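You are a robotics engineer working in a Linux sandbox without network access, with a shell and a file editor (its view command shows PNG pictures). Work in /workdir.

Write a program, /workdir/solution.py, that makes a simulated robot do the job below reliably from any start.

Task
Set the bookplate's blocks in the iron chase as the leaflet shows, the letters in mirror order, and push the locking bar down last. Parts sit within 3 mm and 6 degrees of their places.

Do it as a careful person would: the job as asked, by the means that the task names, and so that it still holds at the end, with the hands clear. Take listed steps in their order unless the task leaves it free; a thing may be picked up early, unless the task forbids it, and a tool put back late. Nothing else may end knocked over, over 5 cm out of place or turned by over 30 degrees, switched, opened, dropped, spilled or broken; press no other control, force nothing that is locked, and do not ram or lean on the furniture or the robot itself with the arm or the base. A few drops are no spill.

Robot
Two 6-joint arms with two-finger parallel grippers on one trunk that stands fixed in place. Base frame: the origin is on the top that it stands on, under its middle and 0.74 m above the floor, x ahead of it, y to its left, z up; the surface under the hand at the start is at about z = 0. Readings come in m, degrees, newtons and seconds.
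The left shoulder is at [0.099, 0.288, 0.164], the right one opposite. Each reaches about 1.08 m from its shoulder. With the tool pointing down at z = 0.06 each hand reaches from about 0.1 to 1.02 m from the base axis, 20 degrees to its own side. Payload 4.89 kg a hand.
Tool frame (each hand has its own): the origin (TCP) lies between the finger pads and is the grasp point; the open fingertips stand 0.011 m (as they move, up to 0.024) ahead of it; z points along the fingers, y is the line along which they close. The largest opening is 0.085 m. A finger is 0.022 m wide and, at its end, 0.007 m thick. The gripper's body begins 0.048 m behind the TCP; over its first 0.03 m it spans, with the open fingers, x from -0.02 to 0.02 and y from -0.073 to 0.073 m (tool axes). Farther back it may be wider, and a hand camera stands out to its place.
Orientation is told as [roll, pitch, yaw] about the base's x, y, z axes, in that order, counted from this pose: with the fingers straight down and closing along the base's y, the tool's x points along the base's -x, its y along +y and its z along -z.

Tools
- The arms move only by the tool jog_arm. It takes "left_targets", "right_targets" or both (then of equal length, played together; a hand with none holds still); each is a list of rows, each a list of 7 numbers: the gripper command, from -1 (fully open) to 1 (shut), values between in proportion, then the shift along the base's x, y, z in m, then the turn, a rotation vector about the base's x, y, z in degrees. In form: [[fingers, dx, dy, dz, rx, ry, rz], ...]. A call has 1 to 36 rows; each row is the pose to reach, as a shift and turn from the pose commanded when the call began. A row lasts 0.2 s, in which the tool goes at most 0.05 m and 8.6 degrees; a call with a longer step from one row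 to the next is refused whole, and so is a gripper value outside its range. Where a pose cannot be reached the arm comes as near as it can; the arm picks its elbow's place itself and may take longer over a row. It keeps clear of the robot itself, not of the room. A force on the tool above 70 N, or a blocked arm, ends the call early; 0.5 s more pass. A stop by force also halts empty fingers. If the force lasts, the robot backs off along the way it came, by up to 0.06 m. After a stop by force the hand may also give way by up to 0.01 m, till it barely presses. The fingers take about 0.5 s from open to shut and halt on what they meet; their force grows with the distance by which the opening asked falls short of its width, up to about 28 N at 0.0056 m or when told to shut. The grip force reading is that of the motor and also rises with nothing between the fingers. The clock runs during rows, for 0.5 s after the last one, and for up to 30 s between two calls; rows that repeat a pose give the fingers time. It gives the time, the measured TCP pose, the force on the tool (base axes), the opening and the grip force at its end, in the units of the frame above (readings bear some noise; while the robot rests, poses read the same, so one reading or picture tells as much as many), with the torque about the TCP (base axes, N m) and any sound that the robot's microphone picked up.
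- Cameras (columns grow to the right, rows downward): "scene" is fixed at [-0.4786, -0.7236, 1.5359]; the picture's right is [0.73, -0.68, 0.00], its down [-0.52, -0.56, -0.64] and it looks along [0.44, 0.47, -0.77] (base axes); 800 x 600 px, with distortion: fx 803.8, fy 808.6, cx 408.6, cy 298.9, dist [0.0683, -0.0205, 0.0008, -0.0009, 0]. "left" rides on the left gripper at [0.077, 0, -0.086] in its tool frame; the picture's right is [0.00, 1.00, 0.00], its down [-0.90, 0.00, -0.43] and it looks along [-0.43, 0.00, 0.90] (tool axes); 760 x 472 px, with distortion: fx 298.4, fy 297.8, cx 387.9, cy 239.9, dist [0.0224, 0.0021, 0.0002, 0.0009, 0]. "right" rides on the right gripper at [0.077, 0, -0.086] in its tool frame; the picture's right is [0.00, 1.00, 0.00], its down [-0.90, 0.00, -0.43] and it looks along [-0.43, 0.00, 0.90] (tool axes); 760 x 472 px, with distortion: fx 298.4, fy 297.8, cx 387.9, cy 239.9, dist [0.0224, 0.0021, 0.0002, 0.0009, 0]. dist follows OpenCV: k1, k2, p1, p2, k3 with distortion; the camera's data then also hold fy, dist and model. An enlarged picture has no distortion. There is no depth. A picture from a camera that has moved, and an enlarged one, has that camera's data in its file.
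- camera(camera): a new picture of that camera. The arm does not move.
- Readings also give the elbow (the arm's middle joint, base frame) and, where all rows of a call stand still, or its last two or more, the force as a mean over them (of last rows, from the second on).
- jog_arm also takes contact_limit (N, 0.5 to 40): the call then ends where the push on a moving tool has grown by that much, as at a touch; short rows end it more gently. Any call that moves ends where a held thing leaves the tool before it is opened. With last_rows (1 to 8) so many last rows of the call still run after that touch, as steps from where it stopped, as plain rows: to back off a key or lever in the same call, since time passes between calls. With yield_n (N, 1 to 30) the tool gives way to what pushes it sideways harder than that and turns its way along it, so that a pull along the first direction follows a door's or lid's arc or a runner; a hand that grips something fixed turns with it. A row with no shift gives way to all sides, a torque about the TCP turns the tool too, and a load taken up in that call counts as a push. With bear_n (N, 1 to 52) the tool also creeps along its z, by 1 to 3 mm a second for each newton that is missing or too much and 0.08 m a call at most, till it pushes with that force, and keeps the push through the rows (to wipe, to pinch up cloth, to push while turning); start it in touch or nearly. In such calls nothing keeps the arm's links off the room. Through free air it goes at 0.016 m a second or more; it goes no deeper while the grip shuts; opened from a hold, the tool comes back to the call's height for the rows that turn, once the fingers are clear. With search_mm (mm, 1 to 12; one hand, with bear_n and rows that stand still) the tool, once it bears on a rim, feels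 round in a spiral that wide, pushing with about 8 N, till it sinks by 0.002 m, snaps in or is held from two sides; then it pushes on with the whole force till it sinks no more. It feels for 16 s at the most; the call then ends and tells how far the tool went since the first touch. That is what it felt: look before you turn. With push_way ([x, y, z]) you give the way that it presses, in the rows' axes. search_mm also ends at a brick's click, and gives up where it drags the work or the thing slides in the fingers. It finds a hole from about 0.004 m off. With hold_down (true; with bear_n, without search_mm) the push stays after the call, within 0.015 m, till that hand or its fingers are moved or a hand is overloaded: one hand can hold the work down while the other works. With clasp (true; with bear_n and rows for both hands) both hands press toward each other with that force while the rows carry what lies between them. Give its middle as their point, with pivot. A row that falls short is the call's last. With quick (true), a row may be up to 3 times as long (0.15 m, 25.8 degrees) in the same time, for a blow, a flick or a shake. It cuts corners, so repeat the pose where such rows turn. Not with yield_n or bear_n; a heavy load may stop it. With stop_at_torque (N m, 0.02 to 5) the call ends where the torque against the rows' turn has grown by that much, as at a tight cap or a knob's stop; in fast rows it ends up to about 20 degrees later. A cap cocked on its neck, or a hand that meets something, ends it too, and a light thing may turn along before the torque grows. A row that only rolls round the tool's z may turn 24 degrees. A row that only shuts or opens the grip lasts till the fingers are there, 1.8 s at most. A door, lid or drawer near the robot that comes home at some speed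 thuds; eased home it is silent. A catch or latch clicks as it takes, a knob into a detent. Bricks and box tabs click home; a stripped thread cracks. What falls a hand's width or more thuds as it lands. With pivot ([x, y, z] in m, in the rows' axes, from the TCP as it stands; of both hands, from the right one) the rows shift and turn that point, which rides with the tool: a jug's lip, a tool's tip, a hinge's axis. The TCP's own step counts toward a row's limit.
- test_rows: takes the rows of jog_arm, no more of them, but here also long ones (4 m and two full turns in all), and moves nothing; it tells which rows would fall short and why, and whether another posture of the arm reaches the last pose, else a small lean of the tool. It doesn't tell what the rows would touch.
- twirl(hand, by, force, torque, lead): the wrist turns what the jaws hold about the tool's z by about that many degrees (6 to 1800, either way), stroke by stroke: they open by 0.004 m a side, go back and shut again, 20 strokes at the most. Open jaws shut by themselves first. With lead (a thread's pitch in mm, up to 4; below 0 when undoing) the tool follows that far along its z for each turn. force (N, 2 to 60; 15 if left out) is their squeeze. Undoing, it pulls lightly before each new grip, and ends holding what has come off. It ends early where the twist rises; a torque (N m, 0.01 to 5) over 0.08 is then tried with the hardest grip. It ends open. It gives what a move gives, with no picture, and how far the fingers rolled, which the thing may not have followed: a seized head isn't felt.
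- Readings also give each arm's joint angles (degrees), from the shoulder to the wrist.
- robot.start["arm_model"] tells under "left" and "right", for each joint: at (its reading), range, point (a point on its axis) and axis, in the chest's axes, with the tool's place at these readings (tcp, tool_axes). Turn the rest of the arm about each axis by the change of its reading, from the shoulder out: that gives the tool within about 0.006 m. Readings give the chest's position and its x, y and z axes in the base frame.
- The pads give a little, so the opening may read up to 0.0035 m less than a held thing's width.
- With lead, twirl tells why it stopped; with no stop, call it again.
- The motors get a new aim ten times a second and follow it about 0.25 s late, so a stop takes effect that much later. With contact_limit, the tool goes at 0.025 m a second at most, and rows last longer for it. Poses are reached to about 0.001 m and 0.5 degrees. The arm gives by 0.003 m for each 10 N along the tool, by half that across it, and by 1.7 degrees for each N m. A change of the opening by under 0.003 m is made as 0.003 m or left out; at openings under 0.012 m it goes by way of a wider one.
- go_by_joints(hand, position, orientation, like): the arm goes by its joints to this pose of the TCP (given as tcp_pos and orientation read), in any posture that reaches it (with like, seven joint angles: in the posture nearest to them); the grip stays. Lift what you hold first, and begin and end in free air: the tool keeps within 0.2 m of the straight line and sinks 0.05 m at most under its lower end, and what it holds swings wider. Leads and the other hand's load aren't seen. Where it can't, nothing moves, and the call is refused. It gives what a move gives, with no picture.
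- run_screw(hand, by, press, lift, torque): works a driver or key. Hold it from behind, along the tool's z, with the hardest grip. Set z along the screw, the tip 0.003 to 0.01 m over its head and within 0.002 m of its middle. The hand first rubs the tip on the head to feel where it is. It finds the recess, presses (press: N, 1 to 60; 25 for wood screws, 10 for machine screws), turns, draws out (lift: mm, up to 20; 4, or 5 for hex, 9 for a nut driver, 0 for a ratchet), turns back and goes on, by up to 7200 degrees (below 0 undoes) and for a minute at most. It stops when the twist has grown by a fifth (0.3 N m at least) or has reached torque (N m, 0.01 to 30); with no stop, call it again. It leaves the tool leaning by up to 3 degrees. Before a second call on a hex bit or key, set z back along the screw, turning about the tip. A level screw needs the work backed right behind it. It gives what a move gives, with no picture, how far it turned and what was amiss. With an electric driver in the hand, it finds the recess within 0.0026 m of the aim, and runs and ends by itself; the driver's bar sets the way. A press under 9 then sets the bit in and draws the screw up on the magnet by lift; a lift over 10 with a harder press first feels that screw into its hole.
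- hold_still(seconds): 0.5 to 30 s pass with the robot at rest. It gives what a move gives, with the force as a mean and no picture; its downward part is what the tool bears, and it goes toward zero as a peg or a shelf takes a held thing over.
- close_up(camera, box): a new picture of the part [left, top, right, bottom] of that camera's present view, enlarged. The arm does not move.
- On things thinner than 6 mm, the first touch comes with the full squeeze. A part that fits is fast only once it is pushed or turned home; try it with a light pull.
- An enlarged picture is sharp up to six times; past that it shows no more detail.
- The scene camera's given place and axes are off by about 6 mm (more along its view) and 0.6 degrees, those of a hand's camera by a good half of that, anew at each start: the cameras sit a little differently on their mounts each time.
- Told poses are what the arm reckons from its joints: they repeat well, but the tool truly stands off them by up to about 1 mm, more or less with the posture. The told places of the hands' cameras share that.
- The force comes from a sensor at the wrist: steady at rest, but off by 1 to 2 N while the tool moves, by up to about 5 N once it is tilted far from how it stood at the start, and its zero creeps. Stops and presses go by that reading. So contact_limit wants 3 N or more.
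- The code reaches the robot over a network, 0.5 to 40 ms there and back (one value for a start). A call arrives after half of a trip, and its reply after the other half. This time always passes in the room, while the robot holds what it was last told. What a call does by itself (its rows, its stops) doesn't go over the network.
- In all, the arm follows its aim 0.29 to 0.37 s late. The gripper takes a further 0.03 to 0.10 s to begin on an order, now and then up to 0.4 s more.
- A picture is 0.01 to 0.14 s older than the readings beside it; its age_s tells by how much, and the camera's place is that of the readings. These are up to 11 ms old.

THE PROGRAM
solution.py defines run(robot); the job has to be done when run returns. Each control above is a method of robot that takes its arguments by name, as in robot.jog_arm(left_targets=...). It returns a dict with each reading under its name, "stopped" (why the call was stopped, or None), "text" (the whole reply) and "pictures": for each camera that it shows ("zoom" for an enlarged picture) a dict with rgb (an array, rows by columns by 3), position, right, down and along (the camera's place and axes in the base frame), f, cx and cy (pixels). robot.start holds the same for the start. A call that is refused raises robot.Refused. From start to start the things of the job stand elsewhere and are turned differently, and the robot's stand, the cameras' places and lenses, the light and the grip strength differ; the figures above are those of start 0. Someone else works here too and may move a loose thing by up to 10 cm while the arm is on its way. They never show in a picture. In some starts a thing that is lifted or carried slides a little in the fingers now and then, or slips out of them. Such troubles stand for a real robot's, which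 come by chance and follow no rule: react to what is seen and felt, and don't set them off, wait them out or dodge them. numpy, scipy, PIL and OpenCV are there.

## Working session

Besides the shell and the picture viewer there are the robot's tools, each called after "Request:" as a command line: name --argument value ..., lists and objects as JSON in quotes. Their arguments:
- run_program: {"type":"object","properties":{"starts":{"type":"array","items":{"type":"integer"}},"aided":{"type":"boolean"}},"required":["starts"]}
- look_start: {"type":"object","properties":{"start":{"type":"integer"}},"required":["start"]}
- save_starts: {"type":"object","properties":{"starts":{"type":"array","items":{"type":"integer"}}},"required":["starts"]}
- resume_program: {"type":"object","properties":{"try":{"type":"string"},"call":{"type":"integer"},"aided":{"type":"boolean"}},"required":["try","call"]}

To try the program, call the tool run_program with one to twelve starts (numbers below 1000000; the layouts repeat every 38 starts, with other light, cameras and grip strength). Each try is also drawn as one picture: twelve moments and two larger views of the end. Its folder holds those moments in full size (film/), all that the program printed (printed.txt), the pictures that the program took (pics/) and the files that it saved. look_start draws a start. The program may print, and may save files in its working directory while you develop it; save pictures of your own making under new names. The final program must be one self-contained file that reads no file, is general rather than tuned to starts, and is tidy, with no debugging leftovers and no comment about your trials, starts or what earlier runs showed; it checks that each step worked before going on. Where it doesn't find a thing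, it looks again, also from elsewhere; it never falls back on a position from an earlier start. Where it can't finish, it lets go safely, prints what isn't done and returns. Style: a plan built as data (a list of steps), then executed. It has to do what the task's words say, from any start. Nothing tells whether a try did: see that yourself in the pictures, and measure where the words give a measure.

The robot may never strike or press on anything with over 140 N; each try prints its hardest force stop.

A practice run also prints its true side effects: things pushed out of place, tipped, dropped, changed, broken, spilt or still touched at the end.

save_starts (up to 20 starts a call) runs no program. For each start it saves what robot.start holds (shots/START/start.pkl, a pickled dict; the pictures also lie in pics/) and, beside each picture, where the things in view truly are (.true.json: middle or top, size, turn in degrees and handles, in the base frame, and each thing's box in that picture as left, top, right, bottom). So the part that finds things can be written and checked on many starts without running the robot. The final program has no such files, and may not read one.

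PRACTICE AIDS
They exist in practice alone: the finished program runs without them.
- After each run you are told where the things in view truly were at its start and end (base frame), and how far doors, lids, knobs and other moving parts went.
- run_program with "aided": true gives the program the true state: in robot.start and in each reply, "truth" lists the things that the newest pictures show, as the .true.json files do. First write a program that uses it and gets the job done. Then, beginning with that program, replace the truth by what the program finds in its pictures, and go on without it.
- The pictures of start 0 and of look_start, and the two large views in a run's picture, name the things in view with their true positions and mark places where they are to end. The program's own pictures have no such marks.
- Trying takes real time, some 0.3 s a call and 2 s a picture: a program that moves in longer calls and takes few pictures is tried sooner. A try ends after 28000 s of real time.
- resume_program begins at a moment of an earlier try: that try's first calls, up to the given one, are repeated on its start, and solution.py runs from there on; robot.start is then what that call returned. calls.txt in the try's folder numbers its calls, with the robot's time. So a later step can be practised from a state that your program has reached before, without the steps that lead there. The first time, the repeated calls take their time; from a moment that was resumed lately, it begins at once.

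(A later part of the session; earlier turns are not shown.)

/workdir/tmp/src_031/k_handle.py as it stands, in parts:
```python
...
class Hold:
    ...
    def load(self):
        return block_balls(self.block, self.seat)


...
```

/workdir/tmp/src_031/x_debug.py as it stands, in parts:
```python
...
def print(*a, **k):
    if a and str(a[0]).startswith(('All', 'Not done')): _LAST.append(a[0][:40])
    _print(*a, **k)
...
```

```bash
cd /workdir && sed -n 470,839p runs/031_start134/calls.txt | awk '{printf "%s:%s:%s ", $1,$2,substr($4,1,4)} END{print ""}' | fold -w 200; ls runs/031_start134/pics | tr '\n' ' ' | fold -w 200 | tail -12; cat t_raw.py; cat src/x_resume.py; cat src/x_near.py
```

```text
470:746.5:jog_ 471:749.7:jog_ 472:750.7:jog_ 473:752.8:jog_ 474:754.2:jog_ 475:755.6:jog_ 476:755.7:test 477:757.7:jog_ 478:757.7:clos 479:757.8:test 480:759.4:jog_ 481:759.4:clos 482:760.3:test 483:7
63.3:jog_ 484:769.7:jog_ 485:776.2:jog_ 486:776.2:test 487:782.3:jog_ 488:783.9:jog_ 489:783.9:clos 490:787.1:jog_ 491:788.6:jog_ 492:789.8:jog_ 493:789.9:test 494:790.9:jog_ 495:794.5:jog_ 496:795.5:
jog_ 497:795.5:clos 498:795.6:clos 499:796.9:jog_ 500:800.7:jog_ 501:804.7:jog_ 502:805.7:jog_ 503:809.2:jog_ 504:810.2:jog_ 505:812.5:jog_ 506:813.9:jog_ 507:815.3:jog_ 508:815.4:test 509:817.4:jog_ 
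510:817.4:clos 511:817.5:test 512:819.1:jog_ 513:819.1:clos 514:823.8:test 515:829.0:jog_ 516:835.4:jog_ 517:841.9:jog_ 518:841.9:test 519:844.7:jog_ 520:845.8:jog_ 521:845.8:clos 522:848.9:jog_ 523:8
50.8:jog_ 524:850.8:test 525:854.2:jog_ 526:854.2:clos 527:854.3:test 528:856.9:jog_ 529:856.9:clos 530:857.0:test 531:858.8:jog_ 532:865.2:jog_ 533:871.6:jog_ 534:871.7:test 535:874.7:jog_ 536:874.7:
clos 537:874.8:test 538:877.4:jog_ 539:877.4:clos 540:879.3:test 541:881.1:jog_ 542:887.6:jog_ 543:894.0:jog_ 544:894.0:test 545:896.5:jog_ 546:896.5:clos 547:896.5:test 548:898.4:jog_ 549:898.4:clos 
550:899.5:test 551:901.1:jog_ 552:901.1:clos 553:901.2:test 554:904.6:jog_ 555:904.6:clos 556:906.6:test 557:909.2:jog_ 558:909.3:clos 559:909.3:test 560:910.9:jog_ 561:911.0:clos 562:916.6:test 563:9
21.0:jog_ 564:922.0:jog_ 565:922.1:clos 566:925.3:jog_ 567:927.1:jog_ 568:927.2:test 569:930.0:jog_ 570:930.0:clos 571:930.1:test 572:933.1:jog_ 573:933.1:clos 574:933.2:test 575:936.4:jog_ 576:942.8:
jog_ 577:949.3:jog_ 578:949.3:test 579:950.7:jog_ 580:950.7:clos 581:950.8:test 582:953.8:jog_ 583:953.9:clos 584:956.1:test 585:959.3:jog_ 586:965.7:jog_ 587:972.2:jog_ 588:972.2:test 589:974.6:jog_ 
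590:974.7:clos 591:974.8:test 592:977.4:jog_ 593:977.4:clos 594:978.6:test 595:980.4:jog_ 596:981.4:jog_ 597:981.5:clos 598:981.6:test 599:982.6:jog_ 600:986.4:jog_ 601:986.5:clos 602:988.4:test 603:9
92.8:jog_ 604:992.8:clos 605:992.9:test 606:994.5:jog_ 607:994.5:clos 608:1000.6:test 609:1005.8:jog_ 610:1007.6:jog_ 611:1008.6:jog_ 612:1008.6:clos 613:1011.8:jog_ 614:1013.6:jog_ 615:1013.7:test 61
6:1018.9:jog_ 617:1018.9:clos 618:1019.0:test 619:1020.4:jog_ 620:1020.4:clos 621:1020.5:test 622:1022.7:jog_ 623:1029.3:jog_ 624:1035.7:jog_ 625:1035.8:test 626:1037.8:jog_ 627:1037.8:clos 628:1037.9
:test 629:1039.3:jog_ 630:1039.3:clos 631:1041.5:test 632:1043.7:jog_ 633:1050.1:jog_ 634:1056.5:jog_ 635:1056.6:test 636:1058.8:jog_ 637:1058.8:clos 638:1058.9:test 639:1060.7:jog_ 640:1060.8:clos 64
1:1062.0:test 642:1063.8:jog_ 643:1063.8:clos 644:1063.9:test 645:1067.7:jog_ 646:1067.7:clos 647:1069.7:test 648:1073.9:jog_ 649:1073.9:clos 650:1074.0:test 651:1075.6:jog_ 652:1075.6:clos 653:1082.1
:test 654:1086.5:jog_ 655:1093.1:jog_ 656:1099.5:jog_ 657:1099.8:test 658:1101.0:test 659:1101.5:test 660:1109.3:jog_ 661:1110.3:jog_ 662:1111.8:jog_ 663:1111.8:clos 664:1115.1:jog_ 665:1116.9:jog_ 66
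6:1117.0:test 667:1122.0:jog_ 668:1122.1:clos 669:1122.2:test 670:1124.8:jog_ 671:1124.8:clos 672:1124.9:test 673:1126.7:jog_ 674:1133.1:jog_ 675:1139.5:jog_ 676:1139.6:test 677:1142.6:jog_ 678:1142.6
:clos 679:1142.7:test 680:1145.3:jog_ 681:1145.3:clos 682:1147.5:test 683:1149.5:jog_ 684:1149.5:clos 685:1149.6:test 686:1151.4:jog_ 687:1151.5:clos 688:1154.6:test 689:1156.2:jog_ 690:1156.2:clos 69
1:1156.3:test 692:1160.1:jog_ 693:1160.1:clos 694:1162.2:test 695:1164.8:jog_ 696:1164.9:clos 697:1164.9:test 698:1166.6:jog_ 699:1166.6:clos 700:1171.7:test 701:1176.9:jog_ 702:1177.9:jog_ 703:1177.9
:clos 704:1181.0:jog_ 705:1182.8:jog_ 706:1182.9:test 707:1188.1:jog_ 708:1188.2:clos 709:1188.2:test 710:1191.2:jog_ 711:1191.3:clos 712:1191.3:test 713:1194.5:jog_ 714:1201.0:jog_ 715:1207.4:jog_ 71
6:1207.4:test 717:1208.8:jog_ 718:1208.9:clos 719:1208.9:test 720:1211.9:jog_ 721:1212.0:clos 722:1213.7:test 723:1216.9:jog_ 724:1223.3:jog_ 725:1229.7:jog_ 726:1229.8:test 727:1232.2:jog_ 728:1232.2
:clos 729:1232.3:test 730:1233.9:jog_ 731:1233.9:clos 732:1235.0:test 733:1236.6:jog_ 734:1236.7:clos 735:1236.7:test 736:1240.3:jog_ 737:1240.4:clos 738:1242.1:test 739:1244.7:jog_ 740:1244.8:clos 74
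1:1244.8:test 742:1246.4:jog_ 743:1246.5:clos 744:1252.2:test 745:1256.6:jog_ 746:1263.0:jog_ 747:1269.4:jog_ 748:1269.6:test 749:1270.0:test 750:1277.8:jog_ 751:1278.8:jog_ 752:1280.2:jog_ 753:1280.3
:clos 754:1283.5:jog_ 755:1285.3:jog_ 756:1285.4:test 757:1291.2:jog_ 758:1291.3:clos 759:1291.3:test 760:1292.7:jog_ 761:1292.8:clos 762:1292.8:test 763:1295.0:jog_ 764:1301.4:jog_ 765:1307.9:jog_ 76
6:1307.9:test 767:1309.9:jog_ 768:1310.0:clos 769:1310.0:test 770:1311.4:jog_ 771:1311.4:clos 772:1313.3:test 773:1315.8:jog_ 774:1315.8:clos 775:1315.9:test 776:1318.7:jog_ 777:1318.7:clos 778:1319.7
:test 779:1321.5:jog_ 780:1322.6:jog_ 781:1322.6:clos 782:1322.7:test 783:1323.7:jog_ 784:1327.5:jog_ 785:1327.6:clos 786:1329.3:test 787:1333.7:jog_ 788:1333.7:clos 789:1333.8:test 790:1335.4:jog_ 79
1:1335.4:clos 792:1340.3:test 793:1344.9:jog_ 794:1345.9:jog_ 795:1346.0:clos 796:1349.1:jog_ 797:1350.9:jog_ 798:1351.0:test 799:1354.4:jog_ 800:1354.4:clos 801:1354.5:test 802:1357.1:jog_ 803:1357.1
:clos 804:1357.2:test 805:1359.0:jog_ 806:1365.4:jog_ 807:1371.8:jog_ 808:1371.9:test 809:1374.9:jog_ 810:1374.9:clos 811:1375.0:test 812:1377.6:jog_ 813:1377.6:clos 814:1379.7:test 815:1381.5:jog_ 81
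6:1388.0:jog_ 817:1394.5:jog_ 818:1394.5:test 819:1396.7:jog_ 820:1396.8:clos 821:1396.8:test 822:1398.6:jog_ 823:1398.7:clos 824:1399.6:test 825:1401.4:jog_ 826:1401.5:clos 827:1401.5:test 828:1405.4
:jog_ 829:1405.4:clos 830:1407.1:test 831:1411.3:jog_ 832:1411.4:clos 833:1411.4:test 834:1413.0:jog_ 835:1413.1:clos 836:1414.7:jog_ 837:1414.7:test 838:1419.2:jog_ 839:1425.6:jog_ 
06_zoom.png 514_zoom.json 514_zoom.png 515_zoom.json 515_zoom.png 528_zoom.json 528_zoom.png 531_zoom.json 531_zoom.png 539_zoom.json 539_zoom.png 548_zoom.json 548_zoom.png 549_zoom.json 549_zoom.png
 561_zoom.json 561_zoom.png 564_zoom.json 564_zoom.png 573_zoom.json 573_zoom.png 578_zoom.json 578_zoom.png 581_zoom.json 581_zoom.png 588_zoom.json 588_zoom.png 591_zoom.json 591_zoom.png 599_zoom.j
son 599_zoom.png 602_zoom.json 602_zoom.png 605_zoom.json 605_zoom.png 608_zoom.json 608_zoom.png 611_zoom.json 611_zoom.png 614_zoom.json 614_zoom.png 618_zoom.json 618_zoom.png 624_zoom.json 624_zoo
m.png 627_zoom.json 627_zoom.png 634_zoom.json 634_zoom.png 637_zoom.json 637_zoom.png 644_zoom.json 644_zoom.png 647_zoom.json 647_zoom.png 652_zoom.json 652_zoom.png 656_zoom.json 656_zoom.png 659_z
oom.json 659_zoom.png 662_zoom.json 662_zoom.png 667_zoom.json 667_zoom.png 672_zoom.json 672_zoom.png 675_zoom.json 675_zoom.png 683_zoom.json 683_zoom.png 686_zoom.json 686_zoom.png 693_zoom.json 69
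3_zoom.png 696_zoom.json 696_zoom.png 699_zoom.json 699_zoom.png 702_zoom.json 702_zoom.png 705_zoom.json 705_zoom.png 708_zoom.json 708_zoom.png 720_zoom.json 720_zoom.png 725_zoom.json 725_zoom.png 
728_zoom.json 728_zoom.png 735_zoom.json 735_zoom.png 738_zoom.json 738_zoom.png 741_zoom.json 741_zoom.png 745_zoom.json 745_zoom.png 748_zoom.json 748_zoom.png 751_zoom.json 751_zoom.png 754_zoom.js
on 754_zoom.png 757_zoom.json 757_zoom.png 761_zoom.json 761_zoom.png 766_zoom.json 766_zoom.png 769_zoom.json 769_zoom.png 776_zoom.json 776_zoom.png 779_zoom.json 779_zoom.png 787_zoom.json 787_zoom
.png 790_zoom.json 790_zoom.png 793_zoom.json 793_zoom.png 796_zoom.json 796_zoom.png 799_zoom.json 799_zoom.png 802_zoom.json 802_zoom.png 813_zoom.json 813_zoom.png 818_zoom.json 818_zoom.png 821_zo
om.json 821_zoom.png 828_zoom.json 828_zoom.png 831_zoom.json 831_zoom.png 834_zoom.json 834_zoom.png 837_zoom.json 837_zoom.png 841_zoom.json 841_zoom.png 845_zoom.json 845_zoom.png 848_zoom.json 848
_zoom.png 851_zoom.json 851_zoom.png 856_zoom.json 856_zoom.png 861_zoom.json 861_zoom.png 864_zoom.json 864_zoom.png 871_zoom.json 871_zoom.png 874_zoom.json 874_zoom.png 881_zoom.json 881_zoom.png 8
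84_zoom.json 884_zoom.png 887_zoom.json 887_zoom.png 890_zoom.json 890_zoom.png 893_zoom.json 893_zoom.png 896_zoom.json 896_zoom.png import sys
from rec import *
run=sys.argv[1]; R=load(run); ns=sys.argv[3:]
sel=[]
for a in ns:
    lo,hi=(a.split('-')*2)[:2]
    sel+=[r for r in R if int(lo)<=r['n']<=int(hi)]
cols=int(sys.argv[2])
mont([raw(r) for r in sel],'tmp/m.png',cols,1500//cols,[(r['n'],r['stack'][1:4][-1]) for r in sel])
_run0 = _run
def _run(robot):
    import glob, os
    st = _pickle.load(open('/workdir/shots/%d/start.pkl' % RESUME_START, 'rb'))
    s = dict(robot.start)
    print(sorted(s))
    for k in ('arm_model', 'pictures', 'chest position', 'chest axes'): s[k] = st[k]
    robot.start = s
    _run0(robot)

_pick0 = Handler.pick
def _loud_pick(self, arm, part, grip, legs):
    tool = part.pose @ grip.tool
    q = arm.chain.solve(tool)
    debug('PLAN', arm.side, tool.p / MM, 'lean %.0f toward %.0f' % (angle_between(tool.R[:, 2], -Z), heading(-tool.R[:, 2])), 'closing %.0f' % heading(tool.R[:, 1]), 'camz %.2f' % tool.R[2, 0], 'q', np.degrees(q),
          'elbow room %.0f' % (self.elbow_room(arm, carried(tool, np.r_[gripper_balls(FULL_OPENING * (1 - arm.fingers) / 2), CAMERA_BALLS]), q) / MM), 'open %.0f' % (FULL_OPENING * (1 - arm.fingers) / 2 / MM))
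    jog = arm.jog
    def loud(poses, **o):
        reply = arm.call(arm.robot.jog_arm, **arm.rows(poses), **o); arm.read(reply)
        odd = [l for l in reply['text'].split('\n') if not re.match(r'(time|left_|right_|chest)', l) and l.strip()]
        debug('   jog', len(poses), o, 'miss', (arm.pose.p - poses[-1].p) / MM, '%.1f deg' % arm.pose.degrees_to(poses[-1]), 'gap %.1f' % (arm.gap / MM), reply[arm.side + '_wrist_force'], np.degrees(arm.q), ' '.join(odd)[:400])
        return reply['stopped']
    arm.jog = loud
    try: return _pick0(self, arm, part, grip, legs)
    finally: del arm.jog
Handler.pick = _loud_pick
def _run(robot):
    c = Compositor(robot)
    for arm in c.arms:
        arm.rise(max(0.01, 0.34 - arm.pose.p[2]))
        arm.move(arm.pose.shifted(X * min(0.0, 0.55 - arm.pose.p[0])))
    c.take_bearings()
    reach = lambda p: min(np.linalg.norm((p.pose.p - a.chain.base)[:2]) for a in c.arms)
    for k in range(3):
        part = min(c.loose, key=reach)
        debug('NEAREST', part.block.name, part.pose.p / MM, 'r %.0f' % (reach(part) / MM))
        if reach(part) > 0.16 and k: break
        c.upsets = k
        try: c.make_handy(part)
        except Trouble as t:
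            debug('trouble', t); c.take_bearings()
    c.withdraw()
```

```bash
cd /workdir && cat src/b_arm.py
```

```text
# ----------------------------------------------------------------------------------------------
# Arms and their cameras
# ----------------------------------------------------------------------------------------------

FULL_OPENING = 85 * MM
PAD_HALF_WIDTH = 11 * MM
CAMERA = Pose([0.077, 0, -0.086], np.array([[0, 1, 0], unit([-0.903, 0, -0.43]),
                                            unit([-0.43, 0, 0.903])]).T)
SIGHT = unit([-0.14, 0, 0.99])  # a line of sight, in tool axes, that passes clear of the fingers
CAMERA_BALLS = np.array([[80, 0, -94, 30], [52, 0, -115, 22]]) * MM


def tip_lead(gap):
    """How far the fingertips stand ahead of the TCP at an opening."""
    return np.interp(gap / MM, [0, 17, 34, 38, 55, 85], [23.9, 24.3, 23.2, 22.9, 20.2, 10.9]) * MM


def gripper_balls(gap):
    """The gripper as balls (x, y, z, radius) in the tool's frame."""
    inner, tip = gap / MM / 2, tip_lead(gap) / MM
    finger = [(x, inner + y, tip - z, 0.3)
              for x in (-11, -5.5, 0, 5.5, 11) for y in (0.5, 7) for z in (0, 9, 20)]
    finger += [(x, inner + 3.5, tip - z, 4.5) for x in (-7, 0, 7) for z in range(4, 36, 7)]
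    finger += [(0, inner + 14, tip - 42, 14), (0, inner + 17, tip - 58, 15),
               (0, 40, -76, 22), (0, 12, -70, 22)]
    body = [(0, 0, -100, 40), (0, 0, -130, 42)]
    return np.r_[finger, np.array(finger) * [1, -1, 1, 1], body] * MM


def carried(pose, balls):
    return np.c_[pose(balls[:, :3]), balls[:, 3]]


def screened(eye, points, balls):
    """Whether any of the balls lies between the eye and each point."""
    rays, centres = np.reshape(points, (-1, 3)) - eye, balls[:, :3] - eye
    lengths = np.linalg.norm(rays, axis=1, keepdims=True)
    ahead = rays / lengths @ centres.T
    nearest = np.clip(ahead, 0, lengths)
    apart = np.sum(centres ** 2, axis=1) - 2 * nearest * ahead + nearest ** 2
    return np.any(apart < balls[:, 3] ** 2, axis=1).reshape(np.shape(points)[:-1])


FELT_HUE = np.array([0.92, 1.18, 0.965])
BURNT_WOOD = np.array([290, 245, 165])  # stands in for what is overexposed


def white_balance(rgb):
    """Gains that give the green felt in a wide view its true hue."""
    red, green, blue = np.moveaxis(rgb + 1.0, 2, 0)
    felt = (green > 1.1 * red) & (green > 1.1 * blue)
    gains = FELT_HUE / np.median(rgb[felt] / green[felt, None], axis=0)
    return gains / gains.mean()


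def burnt_wood(rgb, width):
    """How far each pixel is overexposed wood. White that is wider than width pixels is not wood."""
    red, green, blue = np.moveaxis(cv2.blur(rgb, (3, 3)), 2, 0)
    white = np.uint8((blue > 185) & (red - blue < 25))
    wide = cv2.morphologyEx(white, cv2.MORPH_OPEN, np.ones((width, width), np.uint8))
    wide = white & cv2.dilate(wide, np.ones((width, width), np.uint8))
    return (ramp(np.minimum(red, green), 228, 246) * (1 - wide))[..., None]


class View:
    """An undistorted picture with the place of the hand camera that took it."""

    def __init__(self, picture, arm, screens):
        if arm.gains is None:
            arm.gains = white_balance(picture["rgb"])
        rgb = np.float32(picture["rgb"])
        self.burnt = burnt_wood(rgb, int(picture["f"] / 25))
        self.rgb = np.float32(rgb * arm.gains * (1 - self.burnt) + BURNT_WOOD * self.burnt)
        self.f = picture["f"]
        self.centre = np.array([picture["cx"], picture["cy"]], float)
        axes = np.array([picture["right"], picture["down"], picture["along"]]).T
        self.told = Pose(picture["position"], Rotation.from_matrix(axes).as_matrix())
        self.arm, self.screens = arm, screens

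    @property
    def pose(self):
        return self.told @ self.arm.mount_error

    def evidence(self):
        return colour_evidence(self.rgb) * (1 - self.burnt) + np.float32([0.6, 0, 0, 0.4]) * self.burnt

    def project(self, points):
        local = self.pose.inv()(points)
        return local[..., :2] / np.maximum(local[..., 2:], 1e-3) * self.f + self.centre

    def scale(self, point):
        """Pixels a metre at a point."""
        return self.f / max(0.02, self.pose.inv()(point)[2])

    def frames(self, points, border=0):
        at = self.project(points)
        size = np.array(self.rgb.shape[1::-1])
        return np.all((at > border) & (at < size - 1 - border), axis=-1)

    def sees(self, points, border=0):
        """Whether points lie in the picture and aren't hidden by the robot."""
        seen = self.frames(points, border)
        seen[seen] = ~screened(self.pose.p, points[seen], self.screens)
        return seen


class Arm:
    """One arm: its readings, its moves and its camera."""

    def __init__(self, robot, side):
        self.robot, self.side = robot, side
        self.sign = 1 if side == "left" else -1
        self.chain = Chain(robot.start, side)
        self.lens = robot.start["pictures"][side]
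        self.mount_error, self.calibrated, self.gains = Pose(), False, None
        self.fingers = -1.0
        self.read(robot.start)

    def call(self, control, **arguments):
        try:
            return control(**arguments)
        except self.robot.Refused as refusal:
            raise Trouble(f"the {self.side} arm refused a call: {refusal}") from refusal

    def read(self, reply):
        axes = Rotation.from_euler("xyz", reply[self.side + "_orientation"], degrees=True)
        self.pose = Pose(reply[self.side + "_tcp_pos"], axes.as_matrix() @ TOOL_DOWN)
        self.q = np.radians(reply[self.side + "_joint angles"])[Chain.JOINTS]
        self.gap = reply[self.side + "_finger_gap"]

    def rows(self, poses):
        """Rows for a list of poses; the turn runs on smoothly beyond half a turn."""
        rows, last = [], np.zeros(3)
        for pose in poses:
            spin = np.degrees(rotvec(pose.R @ self.pose.R.T))
            if spin.any():
                spin = min((spin + k * 360 * unit(spin) for k in (-1, 0, 1)),
                           key=lambda s: np.linalg.norm(s - last))
            last = spin
            rows.append([float(v) for v in (self.fingers, *(pose.p - self.pose.p), *spin)])
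        return {self.side + "_targets": rows}

    def jog(self, poses, **options):
        """One call of jog_arm. Returns why it was stopped, if it was."""
        reply = self.call(self.robot.jog_arm, **self.rows(poses), **options)
        self.read(reply)
        return reply["stopped"]

    def play(self, poses, **options):
        """Runs through the poses, one a row. Returns whether a touch ended the move."""
        while poses:
            poses = self.line(self.pose, poses[0])[:-1] + poses
            count = 1
            while count < min(35, len(poses)) and self.pose.degrees_to(poses[count]) < 170:
                count += 1
            stopped = self.jog(poses[:count] + [poses[count - 1]], **options)
            if stopped:
                if "contact_limit" in options and "force on the tool changed" in stopped:
                    return True
                raise (OutOfReach if "near the robot's body" in stopped else Trouble)(stopped)
            if np.linalg.norm(self.pose.p - poses[count - 1].p) > 6 * MM and not options:
                raise OutOfReach("the arm fell short")
            poses = poses[count:]
        return False

    def can_follow(self, poses):
        """Asks the robot whether every pose along a way is in reach."""
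        picks = np.unique(np.round(np.linspace(0, len(poses) - 1, 36)).astype(int))
        try:
            text = self.robot.test_rows(**self.rows([poses[k] for k in picks]))["text"]
        except self.robot.Refused:
            return False
        return "fall short" not in text

    def move(self, goal, step=0.04):
        """Goes in a straight line."""
        self.play(self.line(self.pose, goal, step))

    def feel(self, goal, step=0.5 * MM, limit=3):
        """Goes in a straight line until it touches something. Returns whether it did."""
        return self.play(self.line(self.pose, goal, step), contact_limit=limit)

    def rise(self, by):
        """Lifts the tool; on a slant where the robot's own body is in the way."""
        try:
            self.move(self.pose.shifted(Z * by), 12 * MM)
        except OutOfReach:
            outward = unit((self.pose.p - self.chain.base) * [1, 1, 0])
            goals = (self.pose.shifted(way * 0.06) for way in (-self.pose.R[:, 2], unit(outward + Z)))
            goal = next((goal for goal in goals if self.can_follow(self.line(self.pose, goal, 5 * MM))), None)
            if goal is None:
                raise
            self.move(goal, 12 * MM)

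    def unwind(self, goal):
        """Lets the robot find its own way to a pose in the arm's usual posture."""
        angles = Rotation.from_matrix(goal.R @ TOOL_DOWN).as_euler("xyz", degrees=True)
        like = np.insert(np.degrees(self.chain.solve(goal)), 2, 0)
        self.read(self.call(self.robot.go_by_joints, hand=self.side, position=goal.p.tolist(),
                            orientation=angles.tolist(), like=like.tolist()))

    def press(self, force):
        """Pushes down on what the tool touches, and lifts off. Returns the lowest pose."""
        for share, rows in ((0.35, 6), (0.6, 6), (0.8, 6), (1, 10)):
            if self.jog([self.pose] * rows, bear_n=share * force):
                break
        lowest = self.pose
        self.jog(self.line(lowest, lowest.shifted(Z * 0.04), 4 * MM))
        return lowest

    def open_to(self, gap):
        self.fingers = float(np.clip(1 - 2 * gap / FULL_OPENING, -1, 1))
        self.play([self.pose] * 2)

    @staticmethod
    def line(start, goal, step=0.04):
        """Poses along a straight line."""
        count = max(1, math.ceil(max(np.linalg.norm(goal.p - start.p) / max(step, 1e-6),
                                     start.degrees_to(goal) / 8.3)))
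        return [start.between(goal, k / count) for k in range(1, count + 1)]

    def sweep(self, start, q_start, goal, q_goal):
        """Poses and joint angles along a line in the joints, at evenly changing height."""
        count = 1
        while True:
            shares = np.linspace(0, 1, count + 1)
            angles = [q_start + s * (q_goal - q_start) for s in shares]
            poses = [self.chain.forward(q)[0] for q in angles]
            off_start, off_goal = start.p - poses[0].p, goal.p - poses[-1].p
            for s, pose in zip(shares, poses):
                pose.p += off_start * (1 - s) + off_goal * s
                pose.p[2] = start.p[2] * (1 - s) + goal.p[2] * s
            poses[0], poses[-1] = start, goal
            longest = max(max(np.linalg.norm(a.p - b.p) / 0.039, a.degrees_to(b) / 8)
                          for a, b in zip(poses, poses[1:]))
            if longest <= 1:
                return poses[1:], angles[1:]
            count = max(count + 1, int(count * longest))

    @staticmethod
    def looking(target, eye, yaw):
        """The tool pose that puts the camera at eye, with the target in clear sight."""
        axes = turn(Z, yaw) @ TOOL_DOWN
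        axes = turning(axes @ SIGHT, np.asarray(target) - eye) @ axes
        return Pose(eye - axes @ CAMERA.p, axes)

    def picture(self, target, span, screens):
        """An enlarged picture about a point, at least span high there."""
        local = (self.pose @ CAMERA).inv()(target)
        height, width = self.lens["rgb"].shape[:2]
        f = self.lens["f"]
        middle = local[:2] / local[2] * f + [self.lens["cx"], self.lens["cy"]]
        stretch = np.linalg.norm(local) / local[2]
        half = np.clip(span / 2 * f / local[2] * stretch, height / 12, height / 2)
        half = np.array([half * width / height, half])
        middle = np.clip(middle, half, [width, height] - half)
        box = [int(round(v)) for v in (*(middle - half), *(middle + half))]
        reply = self.call(self.robot.close_up, camera=self.side, box=box)
        return View(reply["pictures"]["zoom"], self,
                    np.r_[screens, carried(self.pose, gripper_balls(self.gap))])
```

```bash
cd /workdir && python3 - <<'E'
import json,glob,re
from PIL import Image, ImageDraw
fs=sorted(glob.glob('runs/031_start134/pics/*_zoom.png'),key=lambda f:int(re.findall(r'(\d+)_zoom',f)[0]))
calls=[l.split() for l in open('runs/031_start134/calls.txt')]
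cl=[int(c[0]) for c in calls if c[3]=='close_up']
print(len(fs),len(cl))
m=dict(zip(cl,fs))
sel=[c for c in (521,559,561,565,606+1,612,663,703,753,795) if c in m]
ims=[]
for c in sel:
    im=Image.open(m[c]).convert('RGB'); im.thumbnail((500,400)); j=json.load(open(m[c][:-3]+'json'))
    ImageDraw.Draw(im).text((4,4),str(c),fill=(255,255,0)); ims.append(im); print(c,m[c],{k:j[k] for k in ('position','along','right') if k in j})
W=Image.new('RGB',(1500,ims[0].height*((len(ims)+2)//3)))
for i,im in enumerate(ims): W.paste(im,(i%3*500,i//3*ims[0].height))
W.save('tmp/m.png')
E
```

```text
187 187
521 runs/031_start134/pics/573_zoom.png {'position': [0.209, 0.4023, 0.1735], 'along': [-0.0753, 0.0255, -0.9968], 'right': [0.3135, 0.9496, 0.0006]}
561 runs/031_start134/pics/614_zoom.png {'position': [0.29, -0.0572, 0.3409], 'along': [0.3309, 0.1833, -0.9257], 'right': [0.1572, 0.9565, 0.2456]}
565 runs/031_start134/pics/618_zoom.png {'position': [0.2095, 0.4026, 0.1734], 'along': [-0.0796, 0.0263, -0.9964], 'right': [0.3039, 0.9527, 0.0009]}
607 runs/031_start134/pics/662_zoom.png {'position': [0.2898, -0.0574, 0.3406], 'along': [0.2305, 0.0034, -0.9731], 'right': [0.7689, 0.6122, 0.1843]}
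612 runs/031_start134/pics/667_zoom.png {'position': [0.3354, 0.3611, 0.0968], 'along': [-0.7814, 0.2578, -0.5683], 'right': [-0.3138, -0.9495, 0.0007]}
663 runs/031_start134/pics/720_zoom.png {'position': [0.3093, 0.3701, 0.1262], 'along': [-0.6219, 0.2025, -0.7565], 'right': [-0.3068, -0.9517, -0.0026]}
703 runs/031_start134/pics/761_zoom.png {'position': [0.3352, 0.3613, 0.0974], 'along': [-0.7837, 0.2491, -0.5691], 'right': [-0.3031, -0.953, 0.0003]}
753 runs/031_start134/pics/813_zoom.png {'position': [0.3094, 0.3688, 0.1265], 'along': [-0.6173, 0.2075, -0.7589], 'right': [-0.3152, -0.9491, -0.0032]}
795 runs/031_start134/pics/856_zoom.png {'position': [0.2087, 0.4029, 0.1734], 'along': [-0.0779, 0.0201, -0.9967], 'right': [0.3029, 0.953, -0.0045]}
```

View /workdir/tmp/m.png

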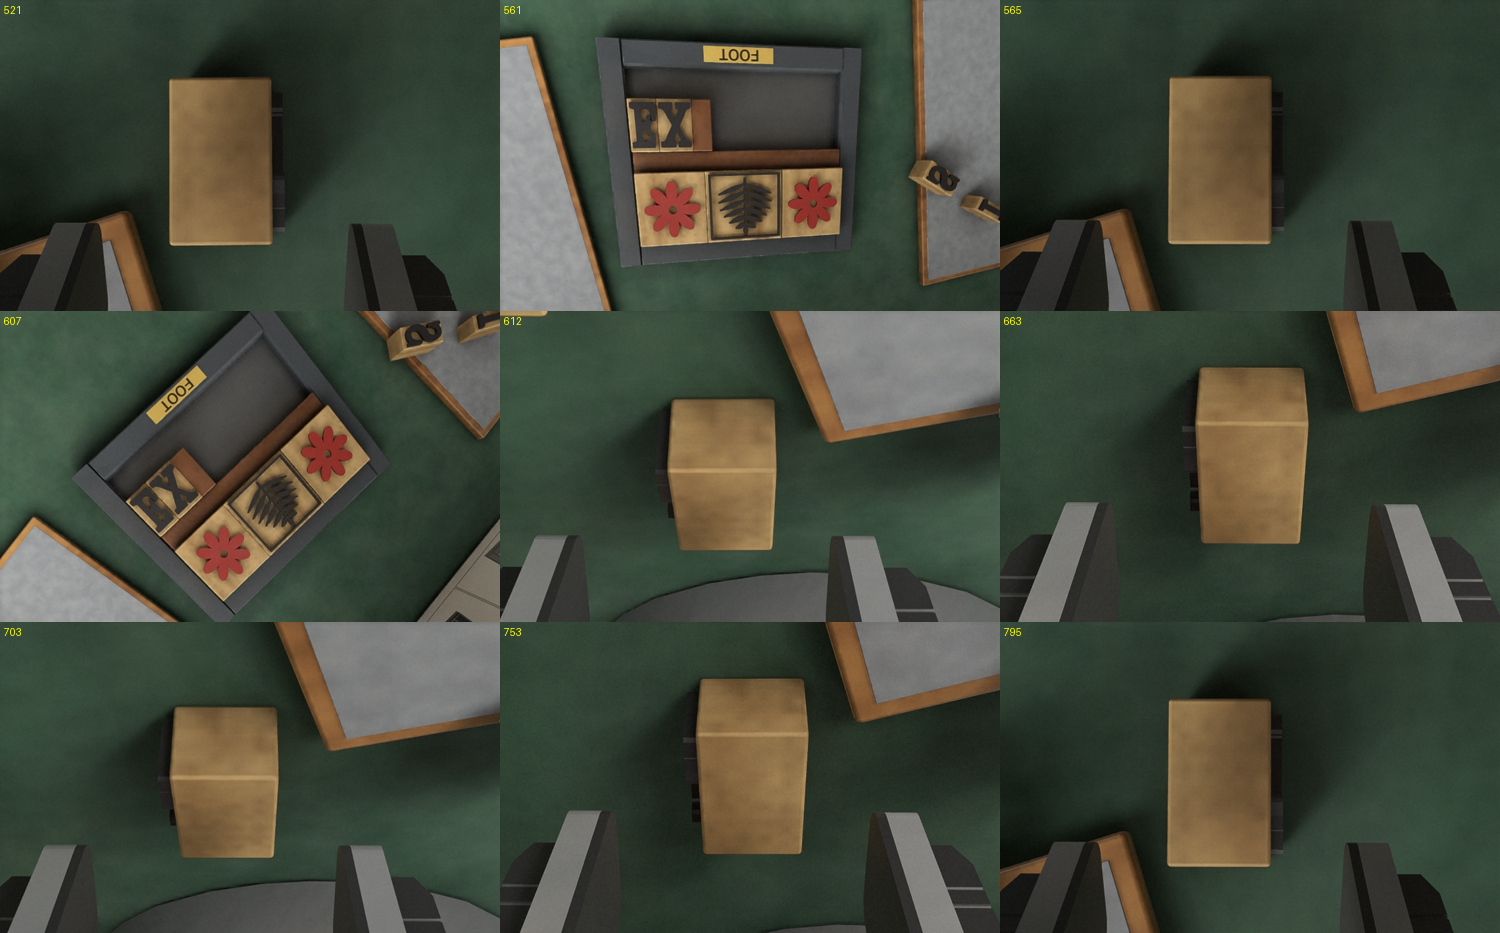

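```bash
cd /workdir && cat > tmp/probe.py <<'E'
import numpy as np
def run(robot):
    s = robot.start
    print(s['text'][:1500])
E
cp tmp/probe.py solution.py
```

```text
(no output)
```

Request:
resume_program --try "031_start134" --call 522

```text
start 134: the program ran to its end; ended at 849 s after 0 calls; force stops 0; side effects: type board is still touched; picture: runs/032_start134/film.png
truly, at the start (base frame, m): iron chase middle [0.3, 0.022, 0.009], turned -98.0 degrees; letter e block middle [0.399, 0.168, 0.017], turned 155.0 degrees; letter x block middle [0.417, 0.376, 0.02], turned 180.0 degrees; blank space block middle [0.214, 0.263, 0.018], turned 10.0 degrees; letter l block middle [0.202, 0.404, 0.009], turned -108.0 degrees; letter i block middle [0.38, 0.235, 0.02], turned -33.0 degrees; letter b block middle [0.322, 0.342, 0.02], turned 48.0 degrees; letter r block middle [0.289, 0.41, 0.011], turned 71.0 degrees; letter i block middle [0.197, 0.336, 0.017], turned -77.0 degrees; letter s block middle [0.344, 0.185, 0.02], turned -36.0 degrees; fern block middle [0.478, -0.283, 0.018], turned 118.0 degrees; flower block middle [0.423, -0.177, 0.02], turned 78.0 degrees; flower block middle [0.386, -0.309, 0.018], turned 105.0 degrees; spacing strip middle [0.28, -0.2, 0.015], turned -92.0 degrees; locking bar middle [0.25, -0.338, 0.01], turned -4.0 degrees; bookplate leaflet middle [0.599, -0.001, 0.133], turned -91.0 degrees
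truly, at the end (base frame, m): iron chase middle [0.301, 0.022, 0.009], turned -98.0 degrees; letter e block middle [0.269, -0.044, 0.018], turned -98.0 degrees; letter x block middle [0.272, -0.023, 0.018], turned -98.0 degrees; letter i block middle [0.38, 0.235, 0.019], turned -33.0 degrees; letter b block middle [0.322, 0.342, 0.019], turned 48.0 degrees; letter s block middle [0.344, 0.185, 0.019], turned -36.0 degrees; type board middle [0.325, 0.28, 0.004], turned -90.0 degrees
time: 848.9
left_tcp_pos: [0.2156, 0.4, 0.0325]
left_orientation: [0.0, 30.0, -17.7]
left_wrist_force: [1.4, 0.0, 2.8]
left_torque: [-0.07, -0.05, 0.09]
left_finger_gap: 0.0411
left_grip_force: 0.1
left_joint angles: [-17.1, -15.5, 0.0, 152.9, 112.0, 106.6, -31.1]
left_elbow: [-0.0459, 0.3801, 0.5741]
right_tcp_pos: [-0.2817, -0.7265, 0.5003]
right_orientation: [0.3, -0.3, -138.1]
right_wrist_force: [0.3, -1.2, 0.2]
right_torque: [0.21, 0.04, -0.01]
right_finger_gap: 0.0851
right_grip_force: 0.0
right_joint angles: [-155.2, -3.1, 0.0, 70.0, 67.1, 89.7, -17.1]
right_elbow: [0.084, -0.417, 0.5881]
left joints allow a turn about the tool's z of: [140.0, -200.0]
chest position: [0.0001, 0.0001, 0.1639]
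chest axes: [[1.0, 0.0, 0.0], [0.0, 1.0, 0.0], [0.0, 0.0, 1.0]]
stopped in row 13 (left hand): the force on the tool changed by as much as was asked; the commanded pose now lies on the row's line, as far along as the tool got
```

```bash
cd /workdir; cp tmp/final_031.py solution.py; cat src/g_room.py
```

```text
# ----------------------------------------------------------------------------------------------
# The table and what stands on it
# ----------------------------------------------------------------------------------------------

@dataclass
class Solid:
    """A box that the hand has to keep clear of."""
    pose: Pose
    half: np.ndarray

    @staticmethod
    def spanning(pose, *ranges):
        ranges = np.array(ranges, float)
        return Solid(pose @ Pose(ranges.mean(axis=1)), (ranges[:, 1] - ranges[:, 0]) / 2)

    @property
    def corners(self):
        return self.pose(self.half * [[i, j, k] for i in (-1, 1) for j in (-1, 1) for k in (-1, 1)])

    def distance(self, points):
        beyond = np.abs(self.pose.inv()(points)) - self.half
        return np.linalg.norm(np.maximum(beyond, 0), axis=-1) + np.minimum(beyond.max(axis=-1), 0)

    def covers(self, points):
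        return np.all(np.abs(self.pose.inv()(points))[..., :2] < self.half[:2], axis=-1)


def solids_of(part):
    solids, z = [Solid(part.pose, part.block.half)], part.block.half[2]
    for crest in part.block.crests:
        points = np.concatenate(crest.loops)
        solids.append(Solid.spanning(part.pose, *zip(points.min(axis=0), points.max(axis=0)),
                                     (z + crest.low, z + crest.high)))
    return solids


class Chase:
    """The iron chase. Its x runs to the right and its y to the head, with the label at the foot."""

    OUTER = np.array([95.0, 76.6]) * MM
    INNER = np.array([79.0, 60.5]) * MM
    FLOOR, RIM = 6 * MM, 17 * MM
    CHAMFER = np.array([1.1, 2.4]) * MM
    LABEL = at_height(rectangle(22, 5.15) + [0, -68.65], 17.3) * MM
    spacing = 4 * MM

    @classmethod
    def edges(cls, eye):
        """The label's outline, and the outer rims that stand out against the felt."""
        edges = Edges.between(cls.LABEL, np.roll(cls.LABEL, -1, axis=0), [-Y, X, Y, -X], WARM,
                              cls.spacing, 1 * MM)
        for out in (X, -X, Y, -Y):
            half = np.abs(out[:2]) @ cls.OUTER
            if eye @ out < half - 2 * MM:
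                away, up = max([(half - cls.CHAMFER[0], cls.RIM), (half, cls.RIM - cls.CHAMFER[1])],
                               key=lambda rim: (rim[0] - eye @ out) / (eye[2] - rim[1]))
                middle, along = out * away + Z * up, np.cross(Z, out) * 0.073
                edges += Edges.between(middle - along, middle + along, out, GREY, cls.spacing)
        return edges

    @classmethod
    def label(cls, pose):
        return Solid.spanning(pose, (-0.025, 0.025), (-0.076, -0.061), (cls.RIM, cls.RIM))

    @classmethod
    def solids(cls, pose):
        """The floor, then the four walls."""
        (x, y), (i, j), up = cls.OUTER, cls.INNER, (-0.02, cls.RIM)
        return [Solid.spanning(pose, *ranges) for ranges in (
            ((-x, x), (-y, y), (-0.02, cls.FLOOR)), ((-x, -i), (-y, y), up), ((i, x), (-y, y), up),
            ((-x, x), (-y, -j), up), ((-x, x), (j, y), up))]


def calibrate(arm, chase, views):
    """Finds the chase and the error of the camera's mount together. Returns the chase's pose."""
    arm.mount_error = Pose()
    for reach in np.array([8, 6, 4, 3, 2, 1, 1]) * MM:
        matches = [m for m in (match_edges(view, Chase, chase, reach) for view in views) if m]
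        before = arm.mount_error
        if not matches:
            break

        def misses(step):
            arm.mount_error, moved = before.nudged(step[6:]), chase.nudged(step[:6])
            return np.concatenate([m.misses(moved) for m in matches])

        def prior(step):
            moved, error = chase.nudged(step[:6]), before.nudged(step[6:])
            return np.r_[moved.p[2] / 0.0005, moved.R[2, :2] / 0.001, error.p / 0.005,
                         rotvec(error.R) / 0.01]

        step = solve_step(misses, np.concatenate([m.weights for m in matches]), 12, prior,
                          max(1.0, 0.6 * reach * views[0].scale(chase.p)))
        arm.mount_error, chase = before.nudged(step[6:]), chase.nudged(step[:6])
    return chase


class Chart:
    """The table from above, laid together from wide views."""

    PITCH = 2.5 * MM
    PART_HEIGHT = 16 * MM
    LOW = np.array([-0.02, -0.62])
    CELLS = np.stack(np.meshgrid(np.arange(280), np.arange(496)), -1) * PITCH + LOW
    FELT, IRON, WOOD, CLOTH, INK = range(5)

    def __init__(self, views):
        self.views = views

    @functools.lru_cache(maxsize=8)
    def laid(self, view, height):
        """The layers of one view, from 0 to 1, and the cells that it shows."""
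        light, warm, _, wood, felt = tones(view.rgb)
        cloth = ramp(warm, -0.09, -0.14)
        iron = 1 - np.max([felt, wood, cloth], axis=0)
        layers = [felt, iron, wood, cloth, iron * ramp(light, 270, 210)]
        points = np.dstack([self.CELLS, np.full(self.CELLS.shape[:2], height)])
        seen = view.sees(points, 1)
        at = np.float32(view.project(points))
        laid = np.dstack([cv2.remap(cv2.blur(layer, (3, 3)), at, None, cv2.INTER_LINEAR)
                          for layer in np.float32(layers)])
        return laid * seen[..., None], seen

    @functools.lru_cache(maxsize=4)
    def merged(self, height):
        """The mean of the views, from -1 to 1; 0 where nothing was seen."""
        laid, seen = map(sum, zip(*(self.laid(view, height) for view in self.views)))
        return np.float32((2 * laid - seen[..., None]) / np.maximum(seen, 1)[..., None])

    def cells(self, points):
        return (np.asarray(points)[..., :2] - self.LOW) / self.PITCH

    def locate(self, areas, yaws, height, allowed):
        """The best place for a pattern of (layer, weight, outline) areas, and how well it fits."""
        layers = self.merged(height)
        half = int(max(np.linalg.norm(outline, axis=1).max() for *_, outline in areas) / self.PITCH) + 1
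        layers = np.pad(layers, ((half, half), (half, half), (0, 0)))
        best = (-1.0, None)
        for yaw in yaws:
            pattern = np.zeros((4, 2 * half + 1, 2 * half + 1), np.float32)
            for layer, weight, outline in areas:
                fill(pattern[layer], [outline @ turn(Z, yaw)[:2, :2].T / self.PITCH + half], weight)
            scores = sum(cv2.matchTemplate(layers[:, :, k], pattern[k], cv2.TM_CCORR)
                         for k in {layer for layer, *_ in areas}) / np.abs(pattern).sum()
            cell = np.unravel_index(np.where(allowed, scores, -1).argmax(), allowed.shape)
            if scores[cell] > best[0]:
                best = (scores[cell], Pose([*self.CELLS[cell], 0], turn(Z, yaw)))
        return best

    def chase(self, boards):
        areas = [(self.FELT, 1.5, rectangle(*Chase.OUTER + 8 * MM)), (self.FELT, -1, rectangle(*Chase.OUTER)),
                 (self.FELT, 0, rectangle(*Chase.INNER)), (self.IRON, 1, rectangle(*Chase.OUTER)),
                 (self.IRON, 0, rectangle(*Chase.INNER)), (self.IRON, 0, Chase.LABEL[:, :2]),
                 (self.WOOD, 8, Chase.LABEL[:, :2])]
        points = np.dstack([self.CELLS, np.zeros(self.CELLS.shape[:2])])
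        allowed = np.all([board.distance(points) > 0.02 for board in boards + [WINDOW]], axis=0)
        yaw = self.locate(areas, range(0, 360, 6), Chase.RIM, allowed)[1].yaw
        return self.locate(areas, yaw + np.arange(-4, 5), Chase.RIM, allowed)

    def board(self, half, allowed):
        areas = [(self.FELT, 2, rectangle(*half + 8 * MM)), (self.FELT, -1, rectangle(*half)),
                 (self.WOOD, 3, rectangle(*half)), (self.WOOD, 0, rectangle(*half - 4 * MM)),
                 (self.FELT, -0.2, rectangle(*half - 15 * MM))]
        score, pose = self.locate(areas, np.arange(-12, 12.1, 1.5), BOARD_HEIGHT, allowed)
        return score, Solid.spanning(pose, (-half[0], half[0]), (-half[1], half[1]), (-0.02, BOARD_HEIGHT))

    def leaflet(self):
        """The sloping front of the leaflet, which stands at the far side of the work."""
        areas = [(self.FELT, 1, rectangle(0.02, 0.25)), (self.FELT, -1, rectangle(0.01, 0.21) + [0.01, 0])]
        score, pose = self.locate(areas, np.arange(-20, 20.1, 2), 0.0, self.CELLS[..., 0] > 0.38)
        slope = pose @ Pose(R=turn(Y, -63))
        return score, Solid.spanning(slope, (0, 0.3), (-0.215, 0.215), (-0.2, 0))

    def cloths(self):
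        mask = np.uint8(self.merged(0.025)[:, :, self.CLOTH] > 0)
        mask = cv2.morphologyEx(mask, cv2.MORPH_CLOSE, disc(7))
        solids = []
        for outline in cv2.findContours(mask, cv2.RETR_EXTERNAL, cv2.CHAIN_APPROX_SIMPLE)[0]:
            if cv2.contourArea(outline) * self.PITCH ** 2 > 0.003:
                middle, size, yaw = cv2.minAreaRect(outline)
                pose = Pose([*np.array(middle) * self.PITCH + self.LOW, 0], turn(Z, yaw))
                solids.append(Solid(pose, np.r_[np.array(size) * self.PITCH / 2, 0.06]))
        return solids

    def unexplained(self, explained, boards):
        """The cells with wood that no solid or board's rim explains."""
        height, wood = self.PART_HEIGHT, np.zeros(self.CELLS.shape[:2], np.uint8)
        rims = np.zeros_like(wood)
        for board in boards:
            cv2.polylines(rims, [cv2.convexHull(np.int32(np.round(self.cells(board.corners))))], True, 1, 9)
        for view in self.views:
            laid, eye = self.laid(view, height)[0], view.pose.p
            mask = np.uint8(laid[:, :, self.WOOD] > 0.4)
            mask = cv2.dilate(mask, disc(1)) & (laid[:, :, self.WOOD] + laid[:, :, self.INK] > 0.5)
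            for solid in explained:
                rays = solid.corners - eye
                shade = self.cells(eye + rays * (height - eye[2]) / np.minimum(rays[:, 2:], -0.05))
                hull = np.int32(np.round(cv2.convexHull(np.float32(shade))))
                cv2.fillPoly(mask, [hull], 0)
                cv2.polylines(mask, [hull], True, 0, 2)
            mask = cv2.morphologyEx(mask, cv2.MORPH_CLOSE, disc(2))
            thick, thicker = (cv2.morphologyEx(mask, cv2.MORPH_OPEN, np.ones((n, n), np.uint8))
                              for n in (3, 5))
            wood |= np.where(rims, thicker, thick)
        return wood & (self.CELLS[..., 0] > 0.06)

    def fitting(self, patch, block):
        """The cell at which a block's footprint fills a part of a patch best, or None."""
        half = int(block.radius / self.PITCH) + 3
        patch, best = np.pad(np.float32(patch), half), (0.45, None)
        for yaw in np.arange(0, 180, 0.3 / block.radius):
            inner, outer = np.zeros((2, 2 * half + 1, 2 * half + 1), np.float32)
            for pattern, more in ((inner, 0), (outer, 6 * MM)):
                outline = rectangle(*block.half[:2] + more) @ turn(Z, yaw)[:2, :2].T
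                fill(pattern, [outline / self.PITCH + half], 1)
            pattern = inner / inner.sum() - 0.5 * (outer - inner) / (outer - inner).sum()
            _, score, _, cell = cv2.minMaxLoc(cv2.matchTemplate(patch, pattern, cv2.TM_CCORR))
            best = max(best, (score, cell), key=lambda option: option[0])
        return best[1]

    def spots(self, explained, boards, blocks):
        """Where parts may lie, as (middle, radius, area of the patch), the largest patches first."""
        wood, spots = self.unexplained(explained, boards), []
        for outline in cv2.findContours(wood, cv2.RETR_EXTERNAL, cv2.CHAIN_APPROX_NONE)[0]:
            area = cv2.contourArea(outline)
            if area * self.PITCH ** 2 < 120 * MM ** 2:
                continue
            left, top, width, height = cv2.boundingRect(outline)
            middle, radius = cv2.minEnclosingCircle(outline)
            circles = [(middle, radius * self.PITCH)] if radius * self.PITCH < 0.13 else []
            solid = area > 0.5 * np.prod(cv2.minAreaRect(outline)[1])
            for block in blocks:  # a patch may be several parts that touch
                cell = self.fitting(wood[top:top + height, left:left + width], block)
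                if cell and radius * self.PITCH > block.radius + 8 * MM:
                    circles.insert(len(circles) - (not solid),
                                   (np.add(cell, (left, top)), block.radius + 8 * MM))
            spots += [(np.r_[np.array(cell) * self.PITCH + self.LOW, self.PART_HEIGHT], radius,
                       area * self.PITCH ** 2) for cell, radius in circles]
        return sorted((spot for spot in spots if WORK_AREA.covers(spot[0])), key=lambda spot: -spot[2])


def disc(radius):
    return cv2.getStructuringElement(cv2.MORPH_ELLIPSE, (2 * radius + 1,) * 2)


WORK_AREA = Solid.spanning(Pose(), (-0.02, 0.6), (-0.56, 0.56), (0, 0.03))
WINDOW = Solid.spanning(Pose(), (0.68, 2), (-2, 2), (0, 2))
BOARD_HEIGHT = 8 * MM
BOARDS = {1: np.array([0.12, 0.10]), -1: np.array([0.13, 0.10])}  # half sizes, left and right
```

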